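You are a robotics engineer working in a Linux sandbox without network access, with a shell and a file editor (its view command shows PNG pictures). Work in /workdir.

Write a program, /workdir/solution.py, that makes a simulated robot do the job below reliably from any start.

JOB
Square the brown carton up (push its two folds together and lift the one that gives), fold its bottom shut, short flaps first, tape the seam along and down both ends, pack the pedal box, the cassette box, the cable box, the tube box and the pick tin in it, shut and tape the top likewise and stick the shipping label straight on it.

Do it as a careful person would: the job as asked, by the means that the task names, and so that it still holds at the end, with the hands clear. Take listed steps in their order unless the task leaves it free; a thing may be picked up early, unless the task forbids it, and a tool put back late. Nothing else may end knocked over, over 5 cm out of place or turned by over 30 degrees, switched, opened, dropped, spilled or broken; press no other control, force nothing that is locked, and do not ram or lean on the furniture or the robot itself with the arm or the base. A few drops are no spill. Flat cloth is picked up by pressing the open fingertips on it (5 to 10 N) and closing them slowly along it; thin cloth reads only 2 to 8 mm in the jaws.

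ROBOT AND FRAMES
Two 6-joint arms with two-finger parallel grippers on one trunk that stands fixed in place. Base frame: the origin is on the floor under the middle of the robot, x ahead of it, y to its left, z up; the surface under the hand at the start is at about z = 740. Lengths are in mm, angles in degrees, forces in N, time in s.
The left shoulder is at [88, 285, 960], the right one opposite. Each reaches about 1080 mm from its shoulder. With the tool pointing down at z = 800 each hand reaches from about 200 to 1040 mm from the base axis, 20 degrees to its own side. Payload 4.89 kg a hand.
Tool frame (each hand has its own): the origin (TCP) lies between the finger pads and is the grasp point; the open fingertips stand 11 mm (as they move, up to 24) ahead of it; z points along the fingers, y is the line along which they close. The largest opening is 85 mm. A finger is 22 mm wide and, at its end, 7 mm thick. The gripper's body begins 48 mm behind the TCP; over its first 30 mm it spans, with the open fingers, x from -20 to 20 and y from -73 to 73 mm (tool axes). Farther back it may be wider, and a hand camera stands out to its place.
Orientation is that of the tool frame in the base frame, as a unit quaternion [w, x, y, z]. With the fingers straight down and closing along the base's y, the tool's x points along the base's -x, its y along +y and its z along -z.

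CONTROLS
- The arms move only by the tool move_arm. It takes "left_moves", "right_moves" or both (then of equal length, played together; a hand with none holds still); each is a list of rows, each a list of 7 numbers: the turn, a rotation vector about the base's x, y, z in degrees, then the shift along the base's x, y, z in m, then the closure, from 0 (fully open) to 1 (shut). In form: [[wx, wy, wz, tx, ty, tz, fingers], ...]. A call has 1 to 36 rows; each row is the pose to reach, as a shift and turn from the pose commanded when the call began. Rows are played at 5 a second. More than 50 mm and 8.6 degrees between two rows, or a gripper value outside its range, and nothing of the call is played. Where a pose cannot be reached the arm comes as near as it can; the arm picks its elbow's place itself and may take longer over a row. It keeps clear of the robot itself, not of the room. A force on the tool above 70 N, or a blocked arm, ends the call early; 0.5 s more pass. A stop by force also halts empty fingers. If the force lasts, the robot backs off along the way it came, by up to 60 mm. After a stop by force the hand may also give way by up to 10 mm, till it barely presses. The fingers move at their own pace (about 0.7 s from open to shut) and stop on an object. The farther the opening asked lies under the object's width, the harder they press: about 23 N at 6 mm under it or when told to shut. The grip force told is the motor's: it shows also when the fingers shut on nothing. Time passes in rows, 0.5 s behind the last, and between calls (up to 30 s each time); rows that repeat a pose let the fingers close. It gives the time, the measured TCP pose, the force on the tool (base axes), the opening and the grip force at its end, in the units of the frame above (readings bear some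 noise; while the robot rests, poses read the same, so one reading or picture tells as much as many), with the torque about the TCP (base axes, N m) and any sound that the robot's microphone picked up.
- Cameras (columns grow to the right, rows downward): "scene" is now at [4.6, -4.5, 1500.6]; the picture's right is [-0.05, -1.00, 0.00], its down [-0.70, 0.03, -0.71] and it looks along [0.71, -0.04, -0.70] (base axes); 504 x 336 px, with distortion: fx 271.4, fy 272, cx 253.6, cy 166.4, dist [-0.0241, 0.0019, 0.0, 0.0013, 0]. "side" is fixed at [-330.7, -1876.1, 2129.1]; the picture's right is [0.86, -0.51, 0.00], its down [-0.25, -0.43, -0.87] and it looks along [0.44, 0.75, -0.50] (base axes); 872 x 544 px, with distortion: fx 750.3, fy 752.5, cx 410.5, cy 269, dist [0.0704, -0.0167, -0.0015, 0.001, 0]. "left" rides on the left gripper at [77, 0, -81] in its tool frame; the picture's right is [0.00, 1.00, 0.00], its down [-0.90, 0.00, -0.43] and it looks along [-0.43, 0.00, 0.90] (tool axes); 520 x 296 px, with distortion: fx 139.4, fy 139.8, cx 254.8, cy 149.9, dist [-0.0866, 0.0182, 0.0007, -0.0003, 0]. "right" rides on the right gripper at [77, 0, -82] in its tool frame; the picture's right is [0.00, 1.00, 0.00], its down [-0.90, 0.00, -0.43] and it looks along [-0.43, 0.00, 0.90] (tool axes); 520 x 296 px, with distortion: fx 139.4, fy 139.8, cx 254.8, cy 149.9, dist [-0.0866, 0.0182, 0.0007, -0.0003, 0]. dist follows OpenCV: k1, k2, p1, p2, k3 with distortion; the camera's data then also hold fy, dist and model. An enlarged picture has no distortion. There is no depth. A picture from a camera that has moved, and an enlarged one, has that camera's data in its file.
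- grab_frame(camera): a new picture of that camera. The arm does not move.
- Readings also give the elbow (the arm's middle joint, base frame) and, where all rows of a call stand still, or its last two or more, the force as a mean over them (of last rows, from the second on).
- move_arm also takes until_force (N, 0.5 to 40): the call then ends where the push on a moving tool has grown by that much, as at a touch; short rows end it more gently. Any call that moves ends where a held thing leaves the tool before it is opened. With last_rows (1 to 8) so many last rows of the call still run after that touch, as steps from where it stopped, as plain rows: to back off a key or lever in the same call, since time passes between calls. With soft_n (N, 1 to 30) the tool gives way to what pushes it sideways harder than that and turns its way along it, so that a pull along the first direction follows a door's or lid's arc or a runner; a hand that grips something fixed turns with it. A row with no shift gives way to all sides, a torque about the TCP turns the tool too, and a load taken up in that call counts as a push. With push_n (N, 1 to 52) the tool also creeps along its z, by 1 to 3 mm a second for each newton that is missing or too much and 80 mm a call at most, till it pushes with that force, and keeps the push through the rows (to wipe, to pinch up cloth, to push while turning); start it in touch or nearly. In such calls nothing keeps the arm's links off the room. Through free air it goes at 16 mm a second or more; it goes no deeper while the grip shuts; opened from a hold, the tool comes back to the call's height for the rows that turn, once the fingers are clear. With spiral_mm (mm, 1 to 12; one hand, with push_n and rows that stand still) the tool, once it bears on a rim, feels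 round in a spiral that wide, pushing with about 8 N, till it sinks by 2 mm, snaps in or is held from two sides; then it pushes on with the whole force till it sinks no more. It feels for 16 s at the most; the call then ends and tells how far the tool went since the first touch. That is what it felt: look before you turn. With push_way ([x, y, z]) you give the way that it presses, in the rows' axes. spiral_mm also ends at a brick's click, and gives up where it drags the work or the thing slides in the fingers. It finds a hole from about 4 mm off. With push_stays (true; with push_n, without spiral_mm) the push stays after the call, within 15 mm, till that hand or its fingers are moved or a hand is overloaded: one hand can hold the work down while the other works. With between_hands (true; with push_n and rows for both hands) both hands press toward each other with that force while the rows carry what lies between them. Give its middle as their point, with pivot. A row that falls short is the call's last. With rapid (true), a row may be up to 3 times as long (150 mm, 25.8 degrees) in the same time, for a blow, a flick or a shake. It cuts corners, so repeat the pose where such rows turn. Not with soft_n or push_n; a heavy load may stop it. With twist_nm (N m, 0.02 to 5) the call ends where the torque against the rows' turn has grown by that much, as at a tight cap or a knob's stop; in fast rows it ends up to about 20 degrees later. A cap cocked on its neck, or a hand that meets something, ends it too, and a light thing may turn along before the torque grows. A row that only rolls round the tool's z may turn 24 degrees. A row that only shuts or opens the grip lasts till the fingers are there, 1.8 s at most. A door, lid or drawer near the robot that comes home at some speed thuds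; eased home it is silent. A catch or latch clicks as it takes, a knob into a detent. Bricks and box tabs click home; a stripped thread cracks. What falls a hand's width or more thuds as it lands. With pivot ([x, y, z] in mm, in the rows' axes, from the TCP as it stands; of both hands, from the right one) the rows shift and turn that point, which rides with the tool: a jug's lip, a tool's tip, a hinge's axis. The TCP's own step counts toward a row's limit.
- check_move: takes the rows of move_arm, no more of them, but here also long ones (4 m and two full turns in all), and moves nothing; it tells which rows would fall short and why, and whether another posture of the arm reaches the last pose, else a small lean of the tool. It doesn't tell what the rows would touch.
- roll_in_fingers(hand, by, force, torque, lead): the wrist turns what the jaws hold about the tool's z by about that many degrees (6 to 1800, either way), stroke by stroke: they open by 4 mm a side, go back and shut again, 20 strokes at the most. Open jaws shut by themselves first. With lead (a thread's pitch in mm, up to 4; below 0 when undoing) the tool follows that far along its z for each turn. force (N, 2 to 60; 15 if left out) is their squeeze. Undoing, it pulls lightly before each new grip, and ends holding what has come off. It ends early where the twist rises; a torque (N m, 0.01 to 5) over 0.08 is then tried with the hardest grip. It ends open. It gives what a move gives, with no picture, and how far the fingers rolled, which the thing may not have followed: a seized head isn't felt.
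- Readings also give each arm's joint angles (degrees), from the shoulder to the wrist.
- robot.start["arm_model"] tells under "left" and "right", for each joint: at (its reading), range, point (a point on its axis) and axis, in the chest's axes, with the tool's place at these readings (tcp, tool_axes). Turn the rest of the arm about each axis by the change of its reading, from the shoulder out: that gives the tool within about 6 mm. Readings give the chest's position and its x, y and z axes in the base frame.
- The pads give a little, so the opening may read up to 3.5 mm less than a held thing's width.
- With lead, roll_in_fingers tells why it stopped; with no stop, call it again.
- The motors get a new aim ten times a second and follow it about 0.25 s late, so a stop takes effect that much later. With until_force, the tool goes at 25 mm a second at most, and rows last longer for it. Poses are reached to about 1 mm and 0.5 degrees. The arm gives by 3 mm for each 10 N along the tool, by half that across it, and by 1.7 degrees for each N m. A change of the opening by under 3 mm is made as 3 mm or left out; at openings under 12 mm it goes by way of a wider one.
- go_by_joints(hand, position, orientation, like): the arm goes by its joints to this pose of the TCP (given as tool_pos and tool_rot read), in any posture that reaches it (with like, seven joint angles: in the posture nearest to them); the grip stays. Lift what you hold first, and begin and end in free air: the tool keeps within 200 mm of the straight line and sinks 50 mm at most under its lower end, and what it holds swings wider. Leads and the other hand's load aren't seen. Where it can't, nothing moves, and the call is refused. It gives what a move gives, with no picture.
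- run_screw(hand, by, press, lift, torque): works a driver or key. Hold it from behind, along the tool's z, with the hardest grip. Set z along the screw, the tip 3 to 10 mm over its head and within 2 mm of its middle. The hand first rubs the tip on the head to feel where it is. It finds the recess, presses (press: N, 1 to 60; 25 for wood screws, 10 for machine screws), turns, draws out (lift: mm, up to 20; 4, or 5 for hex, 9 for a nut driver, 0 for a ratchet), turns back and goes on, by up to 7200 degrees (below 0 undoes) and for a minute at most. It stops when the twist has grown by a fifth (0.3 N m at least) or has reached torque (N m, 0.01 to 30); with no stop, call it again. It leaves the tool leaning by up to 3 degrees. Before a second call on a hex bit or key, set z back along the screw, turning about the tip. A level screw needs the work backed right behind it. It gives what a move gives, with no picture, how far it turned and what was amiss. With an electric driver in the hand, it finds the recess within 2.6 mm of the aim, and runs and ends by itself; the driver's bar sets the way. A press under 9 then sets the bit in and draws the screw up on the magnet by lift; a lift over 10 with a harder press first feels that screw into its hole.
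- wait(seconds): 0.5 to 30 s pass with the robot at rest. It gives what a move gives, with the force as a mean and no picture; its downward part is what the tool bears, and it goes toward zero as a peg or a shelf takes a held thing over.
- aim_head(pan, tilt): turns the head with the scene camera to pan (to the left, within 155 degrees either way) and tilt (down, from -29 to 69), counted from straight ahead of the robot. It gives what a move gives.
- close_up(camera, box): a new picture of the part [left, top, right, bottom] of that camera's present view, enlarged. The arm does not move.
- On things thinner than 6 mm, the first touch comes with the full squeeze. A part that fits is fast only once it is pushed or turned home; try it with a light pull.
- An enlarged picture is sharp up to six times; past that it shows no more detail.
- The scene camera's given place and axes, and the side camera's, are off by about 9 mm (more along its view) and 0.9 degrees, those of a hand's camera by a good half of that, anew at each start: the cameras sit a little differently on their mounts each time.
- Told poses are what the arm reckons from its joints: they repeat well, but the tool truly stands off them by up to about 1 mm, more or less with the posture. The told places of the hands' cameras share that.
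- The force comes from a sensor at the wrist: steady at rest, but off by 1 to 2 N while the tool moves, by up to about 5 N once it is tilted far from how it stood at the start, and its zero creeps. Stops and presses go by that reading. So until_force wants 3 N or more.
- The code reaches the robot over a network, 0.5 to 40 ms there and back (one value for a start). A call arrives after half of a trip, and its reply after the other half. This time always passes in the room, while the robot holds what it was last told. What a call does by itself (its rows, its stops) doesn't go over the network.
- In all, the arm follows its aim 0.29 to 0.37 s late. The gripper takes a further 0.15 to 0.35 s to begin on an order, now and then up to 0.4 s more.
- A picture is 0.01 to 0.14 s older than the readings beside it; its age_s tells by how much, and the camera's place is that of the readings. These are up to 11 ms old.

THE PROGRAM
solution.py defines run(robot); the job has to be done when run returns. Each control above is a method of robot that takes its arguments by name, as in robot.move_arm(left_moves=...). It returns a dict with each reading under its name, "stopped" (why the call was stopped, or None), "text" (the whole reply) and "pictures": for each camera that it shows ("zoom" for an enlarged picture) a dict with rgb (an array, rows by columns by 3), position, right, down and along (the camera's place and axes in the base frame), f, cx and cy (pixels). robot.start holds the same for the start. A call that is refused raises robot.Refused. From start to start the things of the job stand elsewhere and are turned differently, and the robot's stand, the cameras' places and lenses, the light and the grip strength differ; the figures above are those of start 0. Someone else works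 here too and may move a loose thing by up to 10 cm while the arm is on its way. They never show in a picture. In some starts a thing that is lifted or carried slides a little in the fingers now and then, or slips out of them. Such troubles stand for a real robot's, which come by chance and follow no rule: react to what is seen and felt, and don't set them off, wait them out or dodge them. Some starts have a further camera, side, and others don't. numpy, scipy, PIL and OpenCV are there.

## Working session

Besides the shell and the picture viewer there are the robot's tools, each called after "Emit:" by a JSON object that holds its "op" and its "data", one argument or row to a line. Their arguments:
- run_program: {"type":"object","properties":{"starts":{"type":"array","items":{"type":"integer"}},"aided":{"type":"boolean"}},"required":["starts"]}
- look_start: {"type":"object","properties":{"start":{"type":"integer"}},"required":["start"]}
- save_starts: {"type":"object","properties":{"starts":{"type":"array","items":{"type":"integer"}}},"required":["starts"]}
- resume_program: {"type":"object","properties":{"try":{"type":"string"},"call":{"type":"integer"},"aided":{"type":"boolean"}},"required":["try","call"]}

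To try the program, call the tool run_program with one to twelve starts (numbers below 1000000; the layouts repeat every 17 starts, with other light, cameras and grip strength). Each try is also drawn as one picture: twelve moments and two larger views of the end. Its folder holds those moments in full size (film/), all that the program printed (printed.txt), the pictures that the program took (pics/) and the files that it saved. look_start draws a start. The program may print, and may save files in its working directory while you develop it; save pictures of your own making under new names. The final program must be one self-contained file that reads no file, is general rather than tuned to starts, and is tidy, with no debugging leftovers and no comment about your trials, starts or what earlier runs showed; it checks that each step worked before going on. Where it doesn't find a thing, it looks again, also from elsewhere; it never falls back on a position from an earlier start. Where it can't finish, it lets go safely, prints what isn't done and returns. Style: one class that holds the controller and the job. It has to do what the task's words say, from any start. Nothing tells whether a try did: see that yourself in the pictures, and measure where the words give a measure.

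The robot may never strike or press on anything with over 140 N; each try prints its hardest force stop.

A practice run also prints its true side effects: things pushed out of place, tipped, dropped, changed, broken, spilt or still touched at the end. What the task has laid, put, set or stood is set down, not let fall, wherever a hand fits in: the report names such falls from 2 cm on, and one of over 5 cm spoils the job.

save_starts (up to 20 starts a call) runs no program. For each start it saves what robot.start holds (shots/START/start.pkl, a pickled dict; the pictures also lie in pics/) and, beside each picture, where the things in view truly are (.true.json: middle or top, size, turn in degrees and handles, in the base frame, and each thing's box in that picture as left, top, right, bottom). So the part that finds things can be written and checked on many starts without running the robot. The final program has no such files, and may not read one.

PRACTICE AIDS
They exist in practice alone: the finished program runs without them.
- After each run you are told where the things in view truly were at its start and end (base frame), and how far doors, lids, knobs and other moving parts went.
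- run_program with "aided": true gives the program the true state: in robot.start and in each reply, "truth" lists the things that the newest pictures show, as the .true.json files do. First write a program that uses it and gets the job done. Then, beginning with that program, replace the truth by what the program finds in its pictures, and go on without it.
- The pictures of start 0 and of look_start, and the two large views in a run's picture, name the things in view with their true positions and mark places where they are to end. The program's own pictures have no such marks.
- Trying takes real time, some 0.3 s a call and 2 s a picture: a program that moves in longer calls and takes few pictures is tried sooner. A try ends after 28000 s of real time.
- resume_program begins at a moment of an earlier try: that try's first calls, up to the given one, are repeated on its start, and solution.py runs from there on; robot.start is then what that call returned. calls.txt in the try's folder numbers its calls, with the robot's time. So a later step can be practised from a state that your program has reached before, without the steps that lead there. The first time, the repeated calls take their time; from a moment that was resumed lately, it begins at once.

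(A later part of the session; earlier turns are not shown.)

```bash
cd /workdir && cat lib.py && cat stages.py
```

```text
import numpy as np, cv2, os, json, pickle, time
T0=time.time()
from scipy.spatial.transform import Rotation as Rot
np.set_printoptions(precision=1, suppress=True, linewidth=200)
def V(*a): return np.array(a,float)
def unit(v): v=np.asarray(v,float); return v/np.linalg.norm(v)
def rot(axis,deg): return Rot.from_rotvec(unit(axis)*np.radians(deg)).as_matrix()
X,Y,Z=np.eye(3)
def frame(z,y=None,x=None):
    z=unit(z)
    if y is not None:
        y=unit(np.asarray(y,float)-z*np.dot(y,z)); x=np.cross(y,z)
    else:
        x=unit(np.asarray(x,float)-z*np.dot(x,z)); y=np.cross(z,x)
    return np.column_stack([x,y,z])
DOWN=frame(-Z,Y)
def down(yaw=0): return rot(Z,yaw)@DOWN
def q2R(q): return Rot.from_quat([q[1],q[2],q[3],q[0]]).as_matrix()
def R2q(R): q=Rot.from_matrix(R).as_quat(); return [float(q[3]),float(q[0]),float(q[1]),float(q[2])]
def rv(R): return np.degrees(Rot.from_matrix(R).as_rotvec())
L,Rr='left','right'
class B:
    strict=True
    def __init__(s,robot,state=None):
        s.robot=robot; s.r=robot.start; s.T={}; s.n=0
        s.note(robot.start)
        if 'left_tool_pos' not in s.r: s.note(robot.wait(seconds=0.5))
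        s.p={h:V(*s.r[h+'_tool_pos']) for h in (L,Rr)}
        s.R={h:q2R(s.r[h+'_tool_rot']) for h in (L,Rr)}
        s.g={h:(1.0 if s.r[h+'_grip_force']>5 else float(np.clip(1-s.r[h+'_grip_width']/85,0,1))) for h in (L,Rr)}
    def note(s,r):
        for t in r.get('truth',[]) or []: s.T[t['name'].replace('brown carton ','')]=dict(t,stamp=s.n)
        if 'left_tool_pos' in r: s.r=r
        s.n+=1
        return r
    def pos(s,h): return V(*s.r[h+'_tool_pos'])
    def ori(s,h): return q2R(s.r[h+'_tool_rot'])
    def F(s,h): return V(*s.r[h+'_wrist_force'])
    def M(s,h): return V(*s.r[h+'_wrist_torque'])
    def W(s,h): return s.r[h+'_grip_width']
    def sync(s,h): s.p[h]=s.pos(h); s.R[h]=s.ori(h)
    def st(s,tag='',hands=(L,Rr)):
        o=f"[{s.n-1}] t={s.r['t']}/{time.time()-T0:.0f} {tag}"
        for h in hands: o+=f" | {h[0]} p{s.pos(h)} F{s.F(h)} w{s.W(h)}"
        if s.r.get('stopped'): o+=' STOP'
        for k in s.r:
            if 'sound' in k or 'heard' in k or 'micro' in k: o+=f' {k}:{s.r[k]}'
        print(o)
    def play(s,paths,**kw):
        """paths: hand -> list of (p,R,g) absolute poses, one per row"""
        n=max(len(v) for v in paths.values())
        paths={h:list(v)+[v[-1]]*(n-len(v)) for h,v in paths.items()}
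        for i in range(0,n,36):
            a={}
            for h,v in paths.items():
                a[h+'_moves']=[[*map(float,rv(R@s.R[h].T)),*map(float,(p-s.p[h])/1000),float(g)] for p,R,g in v[i:i+36]]
            r=s.note(s.robot.move_arm(**a,**kw))
            for h,v in paths.items(): s.p[h],s.R[h],s.g[h]=v[i:i+36][-1]
            if r.get('stopped') or 'short' in r['text']:
                if 'by as much as was asked' not in str(r.get('stopped')): print('  !!',r.get('stopped'),[l for l in r['text'].split('\n') if 'short' in l])
                for h in paths: s.sync(h)
                if 'short' in r['text'] and s.strict: raise SystemExit
                break
            if 'push_n' in kw or 'soft_n' in kw:
                for h in paths: s.sync(h)
        return r
    def legs(s,h,way,v=40,w=8):
        p,R,g=s.p[h],s.R[h],s.g[h]; out=[]
        for q in way:
            q=tuple(q)+(None,)*3
            p1=p if q[0] is None else V(*q[0]); R1=R if q[1] is None else q[1]; g1=g if q[2] is None else q[2]
            d=Rot.from_matrix(R1@R.T).as_rotvec()
            n=int(max(1,np.ceil(np.linalg.norm(p1-p)/v-1e-6),np.ceil(np.degrees(np.linalg.norm(d))/w-1e-6)))
            for k in range(1,n+1): out.append((p+(p1-p)*k/n,Rot.from_rotvec(d*k/n).as_matrix()@R,g1))
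            p,R,g=p1,R1,g1
        return out
    def go(s,h,*way,v=40,w=8,**kw): return s.play({h:s.legs(h,way,v,w)},**kw)
    def go2(s,lw,rw,v=40,w=8,**kw): return s.play({L:s.legs(L,lw,v,w),Rr:s.legs(Rr,rw,v,w)},**kw)
    def grip(s,h,g,n=2): return s.play({h:[(s.p[h],s.R[h],g)]*n})
    def pic(s,cam): return s.note(s.robot.grab_frame(camera=cam))['pictures'][cam]
    def zoom(s,cam,box): return s.note(s.robot.close_up(camera=cam,box=[int(round(b)) for b in box]))['pictures']['zoom']
    def campose(s,h,eye,at,up):
        """tool pose that puts the hand camera at eye looking at 'at' (up = picture's up)"""
        al=unit(V(*at)-V(*eye)); dn=-unit(V(*up)-al*np.dot(up,al)); rt=np.cross(dn,al)
        C=np.column_stack([[0,1,0],unit([-0.903,0,-0.43]),unit([-0.43,0,0.903])])
        R=np.column_stack([rt,dn,al])@C.T
        return V(*eye)-R@V(77,0,-81),R
    def zoom_at(s,cam,pt,size,c=None):
        if c is None:
            if cam in (L,Rr):
                R=s.ori(cam); c=dict(s.cam0[cam]) if hasattr(s,'cam0') else dict(f=139.4,cx=254.8,cy=149.9,dist=[-0.0866,0.0182,0,0,0])
                c.update(position=s.pos(cam)+R@V(77,0,-81),right=R@Y,down=R@unit([-0.903,0,-0.43]),along=R@unit([-0.43,0,0.903]))
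            else: c=s.cams[cam]
        u,v=project(c,V(*pt)); d=np.dot(V(*pt)-c['position'],c['along']); w=size/d*c['f']/2
        H,Wd={'scene':(336,504),'side':(544,872)}.get(cam,(296,520))
        hh=w*H/Wd
        return s.zoom(cam,[max(0,u-w),max(0,v-hh),min(Wd,u+w),min(H,v+hh)])
    def carton(s,fresh=6):
        print('   ',{k.replace(' flap','').replace('bottom','B').replace('top','T'):round(t['now']) for k,t in s.T.items() if 'now' in t and s.n-t['stamp']<=fresh},{k:(t.get('top',t.get('centre')),t.get('yaw'),t.get('tilt')) for k,t in s.T.items() if k in('inside','brown carton') and s.n-t['stamp']<=fresh})
def project(c,P):
    d=np.asarray(P,float)-np.asarray(c['position']); z=d@np.asarray(c['along']); x=d@np.asarray(c['right'])/z; y=d@np.asarray(c['down'])/z
    if c.get('dist') is not None:
        k1,k2,p1,p2,k3=c['dist']; r2=x*x+y*y; k=1+k1*r2+k2*r2*r2+k3*r2**3
        x,y=x*k+2*p1*x*y+p2*(r2+2*x*x),y*k+p1*(r2+2*y*y)+2*p2*x*y
    return np.stack([c['cx']+c['f']*x,c['cy']+c.get('fy',c['f'])*y],-1)
def ray(c,uv):
    uv=np.asarray(uv,float).reshape(-1,2)
    x=(uv[:,0]-c['cx'])/c['f']; y=(uv[:,1]-c['cy'])/c.get('fy',c['f'])
    if c.get('dist') is not None:
        q=cv2.undistortPointsIter(np.stack([x,y],-1)[:,None],np.eye(3),np.asarray(c['dist'],float),None,None,(3,40,1e-8))[:,0]; x,y=q[:,0],q[:,1]
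    return x[:,None]*np.asarray(c['right'])+y[:,None]*np.asarray(c['down'])+np.asarray(c['along'])
def hit(c,uv,z):
    d=ray(c,uv); return np.asarray(c['position'])+d*((z-c['position'][2])/d[:,2])[:,None]
def load(path):
    c=json.load(open(path.replace('.png','.json'))); c={k:(np.array(v) if isinstance(v,list) else v) for k,v in c.items()}
    c['rgb']=cv2.imread(path)[:,:,::-1].copy(); return c
def tri(obs):
    A=np.zeros((3,3)); b=np.zeros(3); ds=[]
    for c,uv in obs:
        d=unit(ray(c,uv)[0]); P=np.eye(3)-np.outer(d,d); A+=P; b+=P@np.asarray(c['position']); ds.append((P,np.asarray(c['position'])))
    p=np.linalg.solve(A,b); return p,[round(float(np.linalg.norm(P@(p-o))),1) for P,o in ds]
def ortho(c,o,u,v,w,h,res=1.0):
    """resample picture on the plane o + a*u + b*v, a in +-w/2 (right), b in +-h/2 (down)"""
    a,b=np.meshgrid((np.arange(int(w/res))+.5)*res-w/2,(np.arange(int(h/res))+.5)*res-h/2)
    P=V(*o)+a[...,None]*V(*u)+b[...,None]*V(*v); q=project(c,P).astype(np.float32)
    return cv2.remap(c['rgb'],q[...,0],q[...,1],cv2.INTER_CUBIC)
from lib import *
TZ=740.
def tip(w): y=37-(85.4-w)/2; return 11+np.sqrt(57.5**2-y*y)-44
def G(w): return 1-w/85
def sind(a): return np.sin(np.radians(a))
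def cosd(a): return np.cos(np.radians(a))
def flat_pose(b):
    t=b.T['inside']; R=rot(Z,t['yaw']+90); return V(*t['top'][:2],0)+R@V(45,-75,0),t['yaw']+90
def wall(b):
    for k in sorted(('left wall','right wall','back wall'),key=lambda k:-b.T.get(k,{'stamp':-1})['stamp']):
        return b.T[k]['now'] if k!='back wall' else 180-b.T[k]['now']
def drag(b,c2,yaw2):
    c,yaw=flat_pose(b); e=rot(Z,yaw)@Y; e2=rot(Z,yaw2)@Y
    b.go2([(c+e*110+Z*800,down(0),1)],[(c-e*110+Z*800,down(0),1)])
    b.go2([(c+e*110+Z*772.5,)],[(c-e*110+Z*774,)],v=10); b.st('press')
    b.go2([(c2+e2*110+Z*772.5,down(yaw2-yaw))],[(c2-e2*110+Z*774,down(yaw2-yaw))],v=15); b.st('dragged')
    b.go2([(b.p[L]+Z*60,)],[(b.p[Rr]+Z*60,)]); print(flat_pose(b))
def poke(h,yaw,edge,t):
    """pose that puts the inner corner of the shut fingertips at edge"""
    s=1 if h==L else -1; R=rot(Z,yaw)@rot(X,-s*t)@DOWN
    return edge-R@V(0,-7*s,24),R,1
def square(b,end=90):
    c,yaw=flat_pose(b); e=rot(Z,yaw)@Y
    def both(A,C,tl=15,tr=15): return [poke(L,yaw,A,tl)],[poke(Rr,yaw,C,tr)]
    l,r=both(c+e*194+Z*800,c-e*194+Z*800); l2,r2=both(c+e*194+Z*748,c-e*194+Z*748)
    b.go2(l+l2,r+r2)
    A=c+e*184+Z*(TZ+4); C=c-e*184+Z*(TZ+7.5)
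    b.go2(*both(A+e*10,C-e*10)); b.go2(*both(A-e*2,C+e*2),v=4); b.st('sq')
    def at(a,d):
        shift=-e*74*(1-cosd(a)); tl=15+25*np.clip((a-45)/40,0,1)
        return both(A+shift-e*d+Z*(14*(sind(tl)-sind(15))),C+shift+e*(148*(1-cosd(a))+d)+Z*(148*(sind(a)-sind(2))),tl)
    for seq in [[(8,4),(16,8),(26,4)],[(35,2),(45,1.5),(55,1),(65,0),(75,0),(end,0)]]:
        l,r=[],[]
        for a,d in seq: x=at(a,d); l+=x[0]; r+=x[1]
        sync2(b,l,r,v=10); print(f'a{a} d{d} wall {wall(b)} dist {np.linalg.norm(b.pos(L)-b.pos(Rr)):.1f}',b.F(L),b.F(Rr))
    return c+Z*(TZ+78),yaw
def sync2(b,l,r,v=40,w=8,**kw):
    """way points of both hands, reached together"""
    out={L:[],Rr:[]}; cur={h:(b.p[h],b.R[h],b.g[h]) for h in out}
    for wl,wr in zip(l,r):
        nx={}
        for h,q in ((L,wl),(Rr,wr)):
            q=tuple(q)+(None,)*3; nx[h]=tuple(c if a is None else a for a,c in zip(q,cur[h]))
        d={h:Rot.from_matrix(nx[h][1]@cur[h][1].T).as_rotvec() for h in out}
        n=int(max(1,*[np.ceil(np.linalg.norm(nx[h][0]-cur[h][0])/v-1e-6) for h in out],*[np.ceil(np.degrees(np.linalg.norm(d[h]))/w-1e-6) for h in out]))
        for h in out:
            for k in range(1,n+1): out[h].append((cur[h][0]+(nx[h][0]-cur[h][0])*k/n,Rot.from_rotvec(d[h]*k/n).as_matrix()@cur[h][1],cur[h][2]+(nx[h][2]-cur[h][2])*k/n))
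        cur=nx
    return b.play(out,**kw)
def on_plane(mid,n,R,w):
    """pose with the middle of the fingertips over mid and their foremost corner on the plane through mid (n points into the plane)"""
    reach=max(np.dot(n,R@V(a,c,0)) for a in (-11,11) for c in (-w/2-7,w/2+7))
    return mid-n*reach-R@V(0,0,tip(w)),R,G(w)
def handover(b,c,yaw,p0=-60):
    Rz=rot(Z,yaw); e=Rz@Y
    hp=hold_pose(L,c,yaw,p0,114+12)
    b.go(L,(b.p[L]+e*15+Z*40,),(hp[0]+e*10+Z*10,hp[1]),hold_pose(L,c,yaw,p0,114+10),hold_pose(L,c,yaw,p0,115),v=20); b.st(f'left holds {wall(b)}')
    R0=b.R[Rr]; R1=hold_pose(Rr,c,yaw,0,0)[1]; d=Rot.from_matrix(R1@R0.T).as_rotvec()
    w=c-e*116; way=[on_plane(w+Z*73,e,R0,0),on_plane(w+Z*60,e,R0,0)]
    way+=[on_plane(w+Z*60,e,Rot.from_rotvec(d*k/12).as_matrix()@R0,0) for k in range(1,13)]
    up=Rz@rot(Y,p0)@X*np.sign(-p0)
    for k in range(1,9): way.append(on_plane(w+Z*60+(up*42-Z*60)*k/8,e,hold_pose(Rr,c,yaw,p0*k/8,0)[1],0))
    for k in range(1,7): way.append(on_plane(w+up*42*(1-k/6),e,hold_pose(Rr,c,yaw,p0,0)[1],85*k/6))
    b.go(Rr,*way,v=8,w=8.5); b.st(f'right holds {wall(b)}')
def hold_pose(h,c,yaw,pitch,gap,tilt=30,w=85):
    """pitch: 0 = fingers down, -90 = fingers forward; gap = distance of the fingertip edges from the middle"""
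    s=1 if h==L else -1
    Rw=rot(Z,yaw)@rot(Y,pitch); R=Rw@rot(X,-s*tilt)@down(-90*s)
    return c+Rw@Y*s*gap+R@V(11,0,-tip(w)),R,G(w)
def holds(c,yaw,pitch,gap,shear=0):
    Rw=rot(Z,yaw)@rot(Y,pitch); out=[]
    for h,sg in ((L,1),(Rr,-1)):
        p,R,g=hold_pose(h,c,yaw,pitch,gap); out.append((p,R,g))
    return out
def turn(b,c,yaw,c2,yaw2,p0=-60,p1=30,lift=75,pre=25,squeeze=4,overfold=0):
    def both(*a): return [hold_pose(L,*a)],[hold_pose(Rr,*a)]
    if pre:
        l,r=both(c,yaw,p0,114+pre)
        b.go2([(l[0][0]+Z*110,l[0][1],0)]+l,[(r[0][0]+Z*110,r[0][1],0)]+r); b.st('pre')
    b.go2(*both(c,yaw,p0,114-squeeze),v=6); b.st(f'held wall {wall(b)}')
    l,r=both(c+Z*lift,yaw,p0,114-squeeze)
    for k in range(1,13):
        f=k/12; cc=c+(c2-c)*f; cc[2]=c[2]+lift+(c2[2]+20-c[2]-lift)*f
        a=both(cc,yaw+(yaw2-yaw)*f,p0+(p1-p0)*f,114-squeeze); l+=a[0]; r+=a[1]
    sync2(b,l,r,v=25); b.st('turned'); b.carton()
    if overfold:
        l,r=[],[]; Rz=rot(Z,yaw2)
        for a in list(np.linspace(0,overfold,6)[1:])+list(np.linspace(overfold,0,6)[1:]):
            d=Rz@V(110*sind(a),-110*(1-cosd(a)),0)
            l.append(hold_pose(L,cc+d,yaw2,p1,114-squeeze)); r.append(hold_pose(Rr,cc-d,yaw2,p1,114-squeeze))
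        sync2(b,l[:5],r[:5],v=10); b.st(f'over {wall(b)}'); sync2(b,l[5:],r[5:],v=10); b.st(f'back {wall(b)}')
    b.go2(*both(c2-Z*10,yaw2,p1,114-squeeze),v=5,until_force=3); b.st('down')
    cc=c2+Z*(b.pos(L)[2]-hold_pose(L,c2,yaw2,p1,114)[0][2]); print('set at',cc)
    b.go2(*both(cc,yaw2,p1,114+30),v=8); b.st('rel'); b.carton()
def edge_pose(edge,n,R,w=0):
    """pose whose fingertip corner foremost along n lies at the height and depth of edge (middle of the tips in the third direction)"""
    cs=[R@V(a,c,0) for a in (-11,11) for c in (-w/2-7,w/2+7)]
    return edge-n*max(np.dot(n,q) for q in cs)-R@V(0,0,tip(w)),R,G(w)
def flap_pose(hinge,inw,a,r,R,w=0,off=4):
    """fingertips on the outer face of a flap turned a degrees inward, r from its hinge"""
    along=inw*sind(a)+Z*cosd(a); n=inw*cosd(a)-Z*sind(a)
    return edge_pose(hinge+along*r-n*off,n,R,w)
def face(half,a,r): return half-r*sind(a)+4*cosd(a), r*cosd(a)+4*sind(a)
def hold_long(c,yaw,H,up,y=30,w=64,tilt=25):
    Rz=rot(Z,yaw); R=Rz@rot(X,-tilt)@down(-90)
    return c+Rz@Y*y+Z*(H+8+up)-R@V(11,0,tip(w)),R,G(w)
def crease(b,c,yaw,H,deep=100,w=40):
    Rz=rot(Z,yaw); ex,ey=Rz@X,Rz@Y
    def S(h,a,back=0,up=0):
        s=1 if h==L else -1; R=Rz@rot(X,-25*s)@down(-90*s)
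        d,z=face(110,a,60); n=-s*ey*cosd(a)-Z*sind(a)
        return edge_pose(c+ey*s*(d+back)+Z*(H+z+up)+n*2*a/90,n,R,w)
    def both(seq): return [S(L,*a) for a in seq],[S(Rr,*a) for a in seq]
    l,r=both([(0,25,70),(0,15)])
    sync2(b,l,r)
    sync2(b,*both([(a,) for a in list(range(0,deep,10))+[deep]]),v=15); b.st('crease'); b.carton(1)
    sync2(b,*both([(80,),(60,),(40,),(30,20,30)]),v=30)
def shut(b,c,yaw,H,pics=True):
    """c: carton middle (z=0), H: height of the short flaps' hinges"""
    Rz=rot(Z,yaw); ex,ey=Rz@X,Rz@Y; name='front bottom flap' if H>880 else 'front top flap'
    crease(b,c,yaw,H)
    RB=Rz@rot(X,55)@down(90)
    def A(a,back=0,up=0,t=24):
        RA=Rz@rot(X,-t)@down(-173)
        d,z=face(110,a,63); return c+ex*33+ey*(d+back+2*cosd(a))+Z*(H+z+up)-RA@V(0,-46,tip(85)),RA,0
    def Bs(a,back=0,up=0):
        d,z=face(110,a,58); n=ey*cosd(a)-Z*sind(a)
        return edge_pose(c-ex*6-ey*(d+back)+Z*(H+z+up)+n*3*a/90,n,RB)
    sync2(b,[(b.p[L]+Z*30,),A(35,10,60),A(35)],[(b.p[Rr]+Z*30,),Bs(35,20,60),Bs(35)]); b.carton(1)
    seq=list(range(40,91,10))
    sync2(b,[A(a) for a in seq+[94]]+[A(94+3*k/6,t=24-4*k) for k in range(1,7)],[Bs(a) for a in seq+[99]*7],v=15); b.st('pivot'); b.carton(1)
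    RB2=Rz@rot(Y,-25)@rot(X,30)@down(90)
    def Bl(a,y=-42,back=0,up=0):
        d,z=face(74,a,68-6*min(a,30)/30); n=ex*cosd(a)-Z*sind(a)
        return edge_pose(c+ey*y-ex*(d+back)+Z*(H+4+z+up)+n*3*a/90,n,RB2)
    p=b.p[Rr]
    b.go(Rr,(p-ey*45+Z*35,),(p-ey*90+Z*40,),Bl(0,-160,30),Bl(0,-42,25),Bl(0,-42,5))
    pA=b.p[L]; seq=(0,5,10,15,20,30,40,50,60,70,80,90)
    r=sync2(b,[(pA-Z*6*min(a,40)/40,) for a in seq],[Bl(a) for a in seq],v=15,until_force=14); b.st(f'long1'); b.carton(1)
    if r['stopped'] or b.T[name]['now']<60: b.zoom_at('scene',c+Z*H,500); return
    RA2=Rz@rot(X,-25)@down(-90); w=36
    def Al(a,back=0,up=0):
        d,z=face(74,a,65-(65-74+w/2)*min(a,60)/60); return c+ey*30+ex*(d-w/2+back)+Z*(H+4+z+up)-RA2@V(11,0,tip(w)),RA2,G(w)
    b.go2([(b.p[L]+Z*100,),Al(0,12,60),Al(0,12)],[(b.p[Rr]-Z*7,)],v=40); b.st('B presses'); b.carton(1)
    b.go(L,*[Al(a) for a in list(range(0,91,10))+[94]],v=15,until_force=15); b.st('long2'); b.carton(1)
    b.go(Rr,(b.p[Rr]+Z*30-ey*30,),(b.p[Rr]+Z*80-ey*150,)); b.st('held'); b.carton(1); b.zoom_at('scene',c+Z*H,500)
ROLLER=V(233,-33,0)
def gun_grip(u=40,tau=30,w=4):
    """tool pose in the gun's frame"""
    return V(u,0,w),rot(Y,-tau)@down(180)
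def gun_at(roller,yaw,lean):
    """gun frame (origin, axes) with its roller's middle at roller, travelling along the carton's +y, handle leaning ahead"""
    R=rot(Z,yaw)@rot(X,-lean)@np.column_stack([-Z,-Y,-X]); return roller-R@ROLLER,R
def tool_of(gun,grip): return gun[0]+gun[1]@grip[0],gun[1]@grip[1]
def overfold(b,cc,yaw,p1=30,amount=48):
    l,r=[],[]; Rz=rot(Z,yaw)
    for a in list(np.linspace(0,amount,9)[1:])+list(np.linspace(amount,0,9)[1:]):
        d=Rz@V(110*sind(a),-110*(1-cosd(a)),0)
        l.append(hold_pose(L,cc+d,yaw,p1,110)); r.append(hold_pose(Rr,cc-d,yaw,p1,110))
    sync2(b,l,r,v=12)
def carry(b,cc,yaw,p,c2,yaw2,p2,n=8,gap=110):
    a=[(cc+(c2-cc)*f,yaw+(yaw2-yaw)*f,p+(p2-p)*f,gap) for f in np.linspace(0,1,n+1)[1:]]
    sync2(b,[hold_pose(L,*x) for x in a],[hold_pose(Rr,*x) for x in a],v=20)
def let_go(b,cc,yaw,p):
    sync2(b,[hold_pose(L,cc,yaw,p,110),hold_pose(L,cc,yaw,p,144)],[hold_pose(Rr,cc,yaw,p,110),hold_pose(Rr,cc,yaw,p,144)],v=6)
def take_gun(b,home,tau=48,u=45):
    g=gun_grip(u,tau,2); p,R=tool_of(home,g)
    b.go(Rr,(b.p[Rr]+Z*30,),(p+Z*190,down(90)),(p+Z*110,tool_of(home,gun_grip(u,20))[1],G(45)),(p+Z*45,R),(p,)); b.grip(Rr,G(8),4); b.st('gripped')
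    b.go(Rr,(p+Z*70,),v=15); b.st('lifted'); print(b.T['red tape gun'])
    return g
def gun_in_hand(b,g):
    t=b.T['red tape gun']; R=b.ori(Rr); p=b.pos(Rr); Rg=R@g[1].T
    print('   gun: handle off',Rg.T@(V(*t['handles'][0])-(p-Rg@g[0])),'centre',Rg.T@(V(*t['centre'])-(p-Rg@g[0])),b.n-t['stamp'],'w',b.W(Rr),'M',b.M(Rr))
def shut2(b,c,yaw,H,near0=0):
    Rz=rot(Z,yaw+180); ex,ey=Rz@X,Rz@Y; w=40
    def S(h,a,back=0,up=0):
        s=1 if h==Rr else -1; t=40 if h==L else 10*min(a,60)/60; R=Rz@rot(X,-t*s)@down(-90*s)
        d,z=face(110,a,62); n=-s*ey*cosd(a)-Z*sind(a)
        return edge_pose(c+ey*s*(d+back)+Z*(H+z+up)+n*2*a/90,n,R,w)
    def both(seq): return [S(L,*a) for a in seq],[S(Rr,*a) for a in seq]
    sync2(b,*both([(0,22,0),(0,10)]))
    sync2(b,*both([(a,) for a in range(0,101,10)]),v=15); b.st('crease'); b.carton(1)
    RB=Rz@rot(X,55)@down(90)
    def A(a,back=0,up=0,t=14):
        RA=Rz@rot(X,-t)@down(180)
        d,z=face(110,a,63); return c+ex*33+ey*(d+back+2*cosd(a))+Z*(H+z+up)-RA@V(0,-46,tip(85)),RA,0
    def Bs(a,back=0,up=0):
        d,z=face(110,a,58); n=ey*cosd(a)-Z*sind(a)
        return edge_pose(c-ex*6-ey*(d+back)+Z*(H+z+up)+n*3*a/90,n,RB)
    l,r=both([(80,),(60,),(40,),(30,10,25)])
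    sync2(b,l+[Bs(35,10,35),Bs(35)],r+[A(35,0,35,0),A(35,t=0)],v=30); b.carton(1)
    seq=list(range(40,91,10))
    sync2(b,[Bs(a) for a in seq+[99]*5],[A(a,t=min(14,(a-35)*.7)) for a in seq+[94]]+[A(94+3*k/4,t=14-3.5*k) for k in range(1,5)],v=15); b.st('pivot'); b.carton(1)
    RB2=Rz@rot(Y,-25)@rot(X,30)@down(90)
    def Bl(a,y=-42,back=0,up=0):
        d,z=face(74,a,68-6*min(a,30)/30); n=ex*cosd(a)-Z*sind(a)
        return edge_pose(c+ey*y-ex*(d+back)+Z*(H+4+z+up)+n*3*a/90,n,RB2)
    p=b.p[L]
    b.go(L,(p-ey*45+Z*35,),(p-ey*90+Z*40,),Bl(0,-160,30),Bl(0,-42,25),Bl(0,-42,5))
    pA=b.p[Rr]; seq=(0,5,10,15,20,30,40,50,60,70,80,90)
    r=sync2(b,[Bl(a) for a in seq],[(pA-Z*6*min(a,40)/40,) for a in seq],v=15,until_force=14); b.st(f'long1'); b.carton(1)
    if r['stopped']: b.zoom_at('scene',c+Z*H,500); raise SystemExit
    RA2=Rz@rot(X,-25)@down(-90); w=36
    def Al(a,back=0,up=0):
        d,z=face(74,a,65-(65-74+w/2)*np.clip(a,0,60)/60); return c+ey*30+ex*(d-w/2+back)+Z*(H+4+z+up)-RA2@V(11,0,tip(w)),RA2,G(w)
    b.go2([(b.p[L]-Z*7,)],[(b.p[Rr]+Z*100,),Al(near0,12,50),Al(near0,12)],v=40); b.st('B presses'); b.carton(1)
    b.go(Rr,*[Al(a) for a in list(range(near0,91,10))+[94]],v=15,until_force=15); b.st('long2'); b.carton(1)
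    b.go(L,(b.p[L]+Z*25-ey*10,),hold_long(c,yaw,H,15,40,40),hold_long(c,yaw,H,-5,40,40),v=20); b.st('left holds')
    b.go(Rr,(b.p[Rr]+Z*30+ey*15,),(b.p[Rr]+Z*50+ey*40+ex*150,)); b.st('held'); b.carton(1)
def side_hold(top,yaw,up=0,az=30,tilt=55,ey=45):
    Rz=rot(Z,yaw); R=Rz@rot(Z,az)@rot(Y,tilt)@down(0)
    return edge_pose(top+Rz@V(58,ey,up),-Z,R)
def tape(b,top,yaw,g):
    Rz=rot(Z,yaw)
    def P(y,z,l): return tool_of(gun_at(top+Rz@V(0,y,z),yaw,l),g)
    b.go(Rr,(b.p[Rr]+Z*80,),P(-165,-20,-5),P(-145,-55,-5)); b.st('before wall'); F0=b.F(Rr)
    def rep(t): print(t,'F',Rz.T@(b.F(Rr)-F0),'L',Rz.T@b.F(L),b.T['inside']['top'],b.T['inside']['yaw'],[l for l in b.r['text'].split('\n') if 'heard' in l])
    b.go(Rr,P(-121,-55,-5),v=6); rep('wall')
    b.go(Rr,P(-121,-8,-5),P(-118,4,-5),P(-110,10,-5),P(-20,10,0),v=10); rep('top')
    b.go(L,(b.p[L]+Z*20+Rz@V(0,10,0),),side_hold(top,yaw,20)); b.go(L,side_hold(top,yaw,-9),v=6); rep('side hold')
    b.go(Rr,P(60,10,25),P(108,10,42),v=12); rep('end')
    b.go(Rr,P(116,9,45),P(124,9,48),P(131,4,52),P(131,-6,52),P(122,-8,52),P(122,-55,52),v=6); rep('down')
    for l in (48,45,42,39,36):
        b.go(Rr,P(122,-55,l),w=1.5); rep(l)
        if 'snap' in b.r['text']: break
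    b.go(Rr,P(150,-52,l+3),v=10); rep('off')
def put_gun(b,home,g):
    p,R=tool_of(home,g)
    b.go(Rr,(p+Z*290,),(p+Z*200,R),(p+Z*15,)); b.go(Rr,(p-Z*3,),v=5,until_force=4); b.st('gun down')
    b.grip(Rr,G(50),3); b.go(Rr,(p+Z*60,),(p+Z*200,),(p+Z*220,down(90)))
def seize(b,c,yaw,pitch,high=False):
    l,r=hold_pose(L,c,yaw,pitch,140),hold_pose(Rr,c,yaw,pitch,140)
    if high: sync2(b,[(l[0]+Z*130,l[1],0),l],[(r[0]+Z*130,r[1],0),r])
    else: sync2(b,[l],[r])
    carry(b,c,yaw,pitch,c,yaw,pitch,n=1); b.st('seized')
def flip(b,c,yaw,c2,yaw2):
    seize(b,c+Z*866,yaw,-60,True)
    carry(b,c+Z*866,yaw,-60,c+Z*897,yaw,-60,n=2); carry(b,c+Z*897,yaw,-60,c2+Z*897,0,30,n=12); carry(b,c2+Z*897,0,30,c2+Z*818,0,30,n=8); let_go(b,c2+Z*818,0,30); b.carton(1)
    carry(b,c2+Z*818,0,30,c2+Z*818,0,-60,gap=140,n=12); seize(b,c2+Z*818,0,-60)
    carry(b,c2+Z*818,0,-60,c2+Z*850,0,-60,n=2); carry(b,c2+Z*850,0,-60,c2+Z*850,0,30,n=12); carry(b,c2+Z*850,0,30,c2+Z*795,0,30,n=6); let_go(b,c2+Z*795,0,30); b.carton(1)
    carry(b,c2+Z*795,0,30,c2+Z*795,0,-20,gap=140); seize(b,c2+Z*795,0,-20)
    carry(b,c2+Z*795,0,-20,c2+Z*801,0,-20,n=1); carry(b,c2+Z*801,0,-20,c2+Z*801,yaw2,-20); carry(b,c2+Z*801,yaw2,-20,c2+Z*795,yaw2,-20,n=2); let_go(b,c2+Z*795,yaw2,-20); b.carton(1)
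def splay(b,c,yaw,amount=65):
    Rz=rot(Z,yaw); ex,ey=Rz@X,Rz@Y
    def pinch(h,up=0,a=0,w=30):
        s=1 if h==L else -1; T=Rz@rot(Y,s*a)
        return c+ex*74*s+ey*35*s+Z*843.5+T@V(2*s,0,45+24+up),T@down(-90*s),G(w)
    sync2(b,[(b.p[L]+Z*150,),pinch(L,55),pinch(L)],[(b.p[Rr]+Z*150,),pinch(Rr,55),pinch(Rr)]); b.st('straddle')
    b.play({h:[(b.p[h],b.R[h],1)]*3 for h in (L,Rr)}); b.st('pinched')
    b.go(Rr,*[pinch(Rr,0,a,0) for a in np.linspace(0,amount,10)[1:]]); b.st('bent'); b.carton(1)
    b.play({h:[(b.p[h],b.R[h],G(30))]*3 for h in (L,Rr)})
    sync2(b,[pinch(L,20),pinch(L,60)],[pinch(Rr,15,amount-12),pinch(Rr,60,amount-20)]); b.carton(1)
    b.go(Rr,(V(600,-300,1050),down(90)))
# name, width, height, grip depth, place of the inner/lower edge, lean, floor
ITEMS=[('pedal box',55,40,28,36,15,748),('cassette box',36,72,25,-66,-18,748),('cable box',50,30,18,-36,-8,744),('tube box',36,36,24,47,15,788),('pick tin',42,22,16,-32,0,774)]
def pack(b,c,yaw,which=range(5)):
    Rz=rot(Z,yaw)
    for i in which:
        name,w,h,deep,edge,lean,floor=ITEMS[i]; t=b.T[name]; p=V(*t['centre'][:2],744+h-deep+tip(w))
        a=(t['yaw']+90)%180-90; R=down(a)
        b.go(L,(V(*b.p[L][:2],1020),),(V(*p[:2],1020),R,G(w+16)),(p+Z*50,),(p,)); b.grip(L,G(w-8),4); F0=b.F(L)
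        b.go(L,(p+Z*20,),v=10); b.st(name+' lifted',[L])
        R=Rz@rot(X,lean)@DOWN; side=1 if (lean>0 or lean==0) else -1
        if name=='cable box': side=1; R=Rz@rot(X,-8)@DOWN; q=c+Rz@Y*(edge+w)+Z*floor-R@V(0,w/2,h-deep+tip(w))
        else: q=c+Rz@Y*edge+Z*floor-R@V(0,-side*w/2,h-deep+tip(w))
        top=q-R[:,2]*(1000-q[2])/-R[2,2]
        b.go(L,(V(*p[:2],1000),),(top,R),(q-R[:,2]*25,)); r=b.go(L,(q-Z*3,),v=8,until_force=4); b.st(f'set {q}',[L])
        b.grip(L,G(w+8),3); b.go(L,(q-R[:,2]*40,),v=10); b.go(L,(top,))
        print('   ',{k:((Rz.T@(V(*t['centre'])-c)).round(),t['yaw']-yaw,t['tilt']) for k,t in b.T.items() if k in [x[0] for x in ITEMS[:i+1]]},pose(b))
def pose(b):
    """middle and yaw of the standing carton from the freshest wall"""
    k=max(('brown carton','back wall','left wall','right wall'),key=lambda k:(b.T.get(k,{'stamp':-1})['stamp'],k=='brown carton')); t=b.T[k]; p=V(*t['centre'][:2],0)
    if k!='brown carton': return k,p
    yaw=(t['yaw']+90)%180; ex=rot(Z,yaw)@X
    return p-ex*76*np.sign((p-V(700,0,0))@ex),yaw
```

```bash
cd /workdir && cat kin.py solution.py tools/last.sh tools/mont.py; ls runs | tail -5; ls shots/0 shots/0/pics; cat shots/0/pics/000_scene.true.json | head -150
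```

```text
from lib import *
M=pickle.load(open('/workdir/shots/0/start.pkl','rb'))['arm_model']; J=[0,1,3,4,5,6]
class Arm:
    def __init__(s,h):
        m=M[h]; s.at=V(*m['at'])[J]; s.rng=np.array(m['range'])[J]; s.pt=np.array(m['point'])[J]+Z*960; s.ax=np.array([unit(m['axis'][j]) for j in J])
        s.tcp=V(*m['tcp'])+Z*960; s.R0=np.array(m['tool_axes']).T
    def fk(s,q):
        R=np.eye(3); t=np.zeros(3); P=[]; A=[]
        Rs=Rot.from_rotvec(s.ax*np.radians(q-s.at)[:,None]).as_matrix()
        for i in range(6):
            P.append(R@s.pt[i]+t); A.append(R@s.ax[i]); t=t+R@(s.pt[i]-Rs[i]@s.pt[i]); R=R@Rs[i]
        return R@s.tcp+t,R@s.R0,np.array(P),np.array(A)
    def ik(s,p,R,q):
        q=V(*q)
        for it in range(40):
            p0,R0,P,A=s.fk(q); e=np.r_[(p-p0)/300,Rot.from_matrix(R@R0.T).as_rotvec()]
            if np.linalg.norm(e)<1e-3: break
            Jm=np.vstack([np.cross(A,p0-P).T/300,A.T]); d=np.linalg.solve(Jm.T@Jm+1e-4*np.eye(6),Jm.T@e)
            q=q+np.degrees(d*min(1,0.3/np.abs(d).max()))
        return q,np.linalg.norm(e)*300
    def follow(s,poses,q=None):
        q=s.at.copy() if q is None else q; out=[]
        for p,R,*_ in poses:
            p0,R0,_,_=s.fk(q); d=Rot.from_matrix(R@R0.T).as_rotvec(); n=int(max(1,np.linalg.norm(p-p0)/80,np.degrees(np.linalg.norm(d))/15))
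            for k in range(1,n+1): q,e=s.ik(p0+(p-p0)*k/n,Rot.from_rotvec(d*k/n).as_matrix()@R0,q)
            out.append((q,e,np.minimum(q-s.rng[:,0],s.rng[:,1]-q)))
        return out
ARM={h:Arm(h) for h in (L,Rr)}
def show(h,poses,q=None,tag=''):
    for (q,e,m),po in zip(ARM[h].follow(poses,q),poses):
        P=ARM[h].fk(q)[2]
        print(tag,h[0],po[0].round(0),'q',q.round(0),f'err {e:.0f} margin {m.min():.0f}(j{m.argmin()+1})','w1',P[3].round(0),'w2',P[4].round(0),'w3',P[5].round(0))
    return q
class Fake:
    """kinematics-only stand-in for the robot"""
    Refused=Exception; gapmin=15
    def __init__(s,poses=None):
        s.q={h:ARM[h].at.copy() for h in ARM}; s.pose={h:ARM[h].fk(s.q[h])[:2] for h in ARM}; s.t=0; s.n=0; s.g={L:0,Rr:0}
        for h,ps in (poses or {}).items(): s.q[h]=ARM[h].follow(ps)[-1][0]; s.pose[h]=ps[-1][:2]
        s.start=s.reply()
    def reply(s):
        r=dict(t=round(s.t,1),stopped=None,text='',pictures={'zoom':None})
        for h in ARM: r.update({h+'_tool_pos':list(s.pose[h][0]),h+'_tool_rot':R2q(s.pose[h][1]),h+'_wrist_force':[0,0,0],h+'_wrist_torque':[0,0,0],h+'_grip_width':85*(1-s.g[h]),h+'_grip_force':0,h+'_joint angles':list(np.insert(s.q[h],2,0))})
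        return r
    def move_arm(s,**a):
        s.n+=1; o=f'call {s.n}'; trace={L:[],Rr:[]}
        for h in ARM:
            rows=a.get(h+'_moves')
            if not rows: continue
            p0,R0=s.pose[h]; lo=np.full(6,999.); err=0; low=999
            for r in rows:
                p=p0+V(*r[3:6])*1000; R=Rot.from_rotvec(np.radians(r[:3])).as_matrix()@R0
                s.q[h],e=ARM[h].ik(p,R,s.q[h]); err=max(err,e); s.q[h][2]=max(s.q[h][2],3)
                lo=np.minimum(lo,np.minimum(s.q[h]-ARM[h].rng[:,0],ARM[h].rng[:,1]-s.q[h])); low=min(low,ARM[h].fk(s.q[h])[2][3:,2].min())
                lo[4]=min(lo[4],abs(s.q[h][4])); trace[h].append(s.q[h].copy())
            s.pose[h]=p,R; s.g[h]=rows[-1][6]; n=len(rows)
            if lo.min()<20 or err>1 or low<830: o+=f' | {h[0]} j{lo.argmin()+1} margin {lo.min():.0f} err {err:.0f} low {low:.0f} at {p.round()}'
        s.t+=n/5+.5
        if trace[L] or trace[Rr]:
            m=min(gap(caps(L,trace[L][i] if trace[L] else s.q[L]),caps(Rr,trace[Rr][i] if trace[Rr] else s.q[Rr]))+(i,) for i in range(n))
            big=min(gap(caps(L,trace[L][i] if trace[L] else s.q[L])[:3],caps(Rr,trace[Rr][i] if trace[Rr] else s.q[Rr]))[0] for i in range(n))
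            if m[0]<s.gapmin or big<45: o+=f' | gap {m[0]:.0f} parts {m[1:]} arm {big:.0f}'
        if '|' in o: print('   FAKE',o)
        return s.reply()
    def wait(s,**a): return s.reply()
    def close_up(s,**a): return s.reply()
def fake(poses=None):
    import collections
    b=B(Fake(poses)); b.T=collections.defaultdict(lambda:dict(now=90,stamp=-99,top=[0,0,0])); b.zoom_at=lambda *a,**k:None; b.carton=lambda *a:None; b.st=lambda t='',*a:print(t); return b
def caps(h,q):
    p,R,P,A=ARM[h].fk(q); e1=P[2]+A[2]*np.dot(P[1]-P[2],A[2]); z=R[:,2]; w3=p-z*242; w=unit(w3-P[4]); v=unit(P[4]-P[3])
    return [(P[1],e1,55),(e1,P[2],58),(P[2],P[3],42),(P[3]-v*15,P[4],42),(P[4]-w*15,w3,42),(w3-z*15,p-z*100,42),(p-z*60+R[:,1]*48,p-z*60-R[:,1]*48,22),(p-z*40,p+z*12,14),(p+R@V(80,0,-100),p+R@V(40,0,-120),18)]
def segd(a,b,c,d):
    t=np.linspace(0,1,9)[:,None]; P=a+(b-a)*t; u=d-c; s=np.clip((P-c)@u/(u@u+1e-9),0,1)
    return np.linalg.norm(P-(c+s[:,None]*u),axis=1).min()
def gap(A,Bc): return min((segd(a,b,c,d)-r-s,i,j) for i,(a,b,r) in enumerate(A) for j,(c,d,s) in enumerate(Bc))
import sys; sys.path.insert(0,'/workdir')
from stages import *
def run(robot,b=None,c2=V(700,0,0)):
    if b is None: b=B(robot)
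    b.cams=pickle.load(open('/workdir/shots/0/start.pkl','rb'))['pictures']
    for t in json.load(open('/workdir/shots/0/pics/000_scene.true.json'))['things']:
        if 'carton' not in t['name']: b.T[t['name']]=dict(t,stamp=0)
    c,yaw=V(702,3,0),50
    splay(b,c,yaw); b.zoom_at('scene',c+Z*850,450); print(pose(b))
    pack(b,c,yaw); b.go(L,(V(700,330,1050),)); b.zoom_at('scene',c+Z*850,450); b.carton()
#!/bin/bash
# usage: last.sh count cols scale [glob]  -> montage of the last pictures of the last run
R=$(ls -d /workdir/runs/* | sort -V | tail -1); cd /workdir
python3 tools/mont.py tmp/m.png ${2:-3} ${3:-1} $(ls $R/pics/*${4:-zoom}.png | sort -V | tail -${1:-3}); echo $R; tail -1 $R/calls.txt; date +%T
import sys, cv2, numpy as np
def mont(paths,out,cols=2,scale=1.0,labels=True):
    ims=[]
    for p in paths:
        im=cv2.imread(p) if isinstance(p,str) else p
        if scale!=1: im=cv2.resize(im,None,fx=scale,fy=scale,interpolation=cv2.INTER_CUBIC if scale>1 else cv2.INTER_AREA)
        im=im.copy()
        if labels and isinstance(p,str): cv2.putText(im,'/'.join(p.split('/')[-3:])[-34:],(3,12),0,0.42,(0,255,255),1)
        ims.append(im)
    h=max(i.shape[0] for i in ims); w=max(i.shape[1] for i in ims)
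    rows=(len(ims)+cols-1)//cols
    M=np.zeros((rows*h,cols*w,3),np.uint8)
    for k,i in enumerate(ims):
        M[k//cols*h:k//cols*h+i.shape[0],k%cols*w:k%cols*w+i.shape[1]]=i
    cv2.imwrite(out,M)
if __name__=='__main__':
    mont(sys.argv[4:],sys.argv[1],int(sys.argv[2]),float(sys.argv[3]))
035_start0
036_start0
037_start0
038_start0
039_start0
shots/0:
pics
start.pkl

shots/0/pics:
000_left.json
000_left.png
000_left.true.json
000_right.json
000_right.png
000_right.true.json
000_scene.json
000_scene.png
000_scene.true.json
000_side.json
000_side.png
000_side.true.json
{"time_s": 0.0, "things": [{"name": "pedal box", "centre": [830.0, 388.0, 764.0], "size": [110.0, 55.0, 40.0], "yaw": -84.0, "tilt": 0, "foot_top_z": [744.0, 784.0], "box": [122, 144, 155, 160]}, {"name": "brown carton inside", "top": [718.0, 59.0, 818.0], "size": [208.0, 138.0], "yaw": -93.0}, {"name": "cassette box", "centre": [740.0, 383.0, 780.0], "size": [112.0, 36.0, 72.0], "yaw": -89.0, "tilt": 0, "foot_top_z": [744.0, 816.0], "box": [113, 155, 152, 177]}, {"name": "cable box", "centre": [645.0, 387.0, 759.0], "size": [90.0, 50.0, 30.0], "yaw": -83.0, "tilt": 0, "foot_top_z": [744.0, 774.0], "box": [111, 180, 142, 199]}, {"name": "tube box", "centre": [807.0, 275.0, 762.0], "size": [85.0, 36.0, 36.0], "yaw": 1.0, "tilt": 0, "foot_top_z": [744.0, 780.0], "box": [160, 146, 174, 168]}, {"name": "pick tin", "centre": [667.0, 273.0, 755.0], "size": [60.0, 42.0, 22.0], "yaw": 7.0, "tilt": 0, "foot_top_z": [744.0, 766.0], "box": [154, 177, 167, 193]}, {"name": "shipping label", "centre": [735.0, -451.0, 815.0], "size": [70.0, 160.0, 0.0], "yaw": -74.0, "tilt": 0, "foot_top_z": [814.0, 816.0], "box": [339, 140, 380, 171]}, {"name": "brown carton right bottom flap", "centre": [670.0, -124.0, 744.0], "handles":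 [[641.0, -99.0, 744.0]], "moves": "turns", "axis": [0.05, 1.0, -0.03], "pivot": [708.0, -126.0, 744.0], "now": -0.0, "shut_open": [90.0, 0.0]}, {"name": "brown carton back bottom flap", "centre": [667.0, -89.0, 751.0], "handles": [[636.0, -123.0, 751.0]], "moves": "turns", "axis": [-0.05, -1.0, 0.0], "pivot": [705.0, -90.0, 751.0], "now": 0.0, "shut_open": [90.0, 0.0], "box": [232, 175, 293, 191]}, {"name": "red tape gun", "centre": [756.0, -267.0, 769.0], "size": [307.0, 125.0, 58.0], "yaw": -5.0, "tilt": 0, "foot_top_z": [740.0, 798.0], "handles": [[661.0, -276.0, 769.0]], "box": [289, 132, 320, 194]}, {"name": "brown carton back wall", "centre": [756.0, -93.0, 751.0], "moves": "turns", "axis": [-1.0, 0.05, 0.0], "pivot": [751.0, -203.0, 749.0], "now": 178.0, "shut_open": [90.0, 0.0], "box": [232, 156, 292, 176]}, {"name": "white order tray", "centre": [738.0, 343.0, 746.0], "size": [240.0, 300.0, 12.0], "yaw": -87.0, "tilt": 0, "foot_top_z": [740.0, 752.0], "box": [103, 144, 182, 208]}, {"name": "brown carton back top flap", "centre": [845.0, -97.0, 751.0], "handles": [[875.0, -98.0, 751.0]], "moves": "turns", "axis": [0.05, 1.0, 0.0], "pivot": [807.0, -95.0, 751.0], "now": 0.0, "shut_open": [90.0, 0.0], "box": [234, 144, 288, 157]}, {"name": "brown carton front bottom flap", "centre": [674.0, 61.0, 742.0], "handles": [[646.0, 98.0, 742.0]], "moves": "turns", "axis": [0.05, 1.0, 0.0], "pivot": [712.0, 59.0, 742.0], "now": 0.0, "shut_open": [90.0, 0.0], "box": [190, 177, 250, 193]}, {"name": "label feeder", "centre": [738.0, -451.0, 777.0], "size": [120.0, 118.0, 75.0], "yaw": -74.0, "tilt": 0, "foot_top_z": [740.0, 815.0], "box": [332, 142, 380, 181]}, {"name": "brown carton left bottom flap", "centre": [680.0, 96.0, 748.0], "handles": [[649.0, 73.0, 749.0]], "moves":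 "turns", "axis": [-0.05, -1.0, 0.03], "pivot": [718.0, 94.0, 748.0], "now": 0.0, "shut_open": [90.0, 0.0], "box": [190, 174, 232, 191]}]}
```

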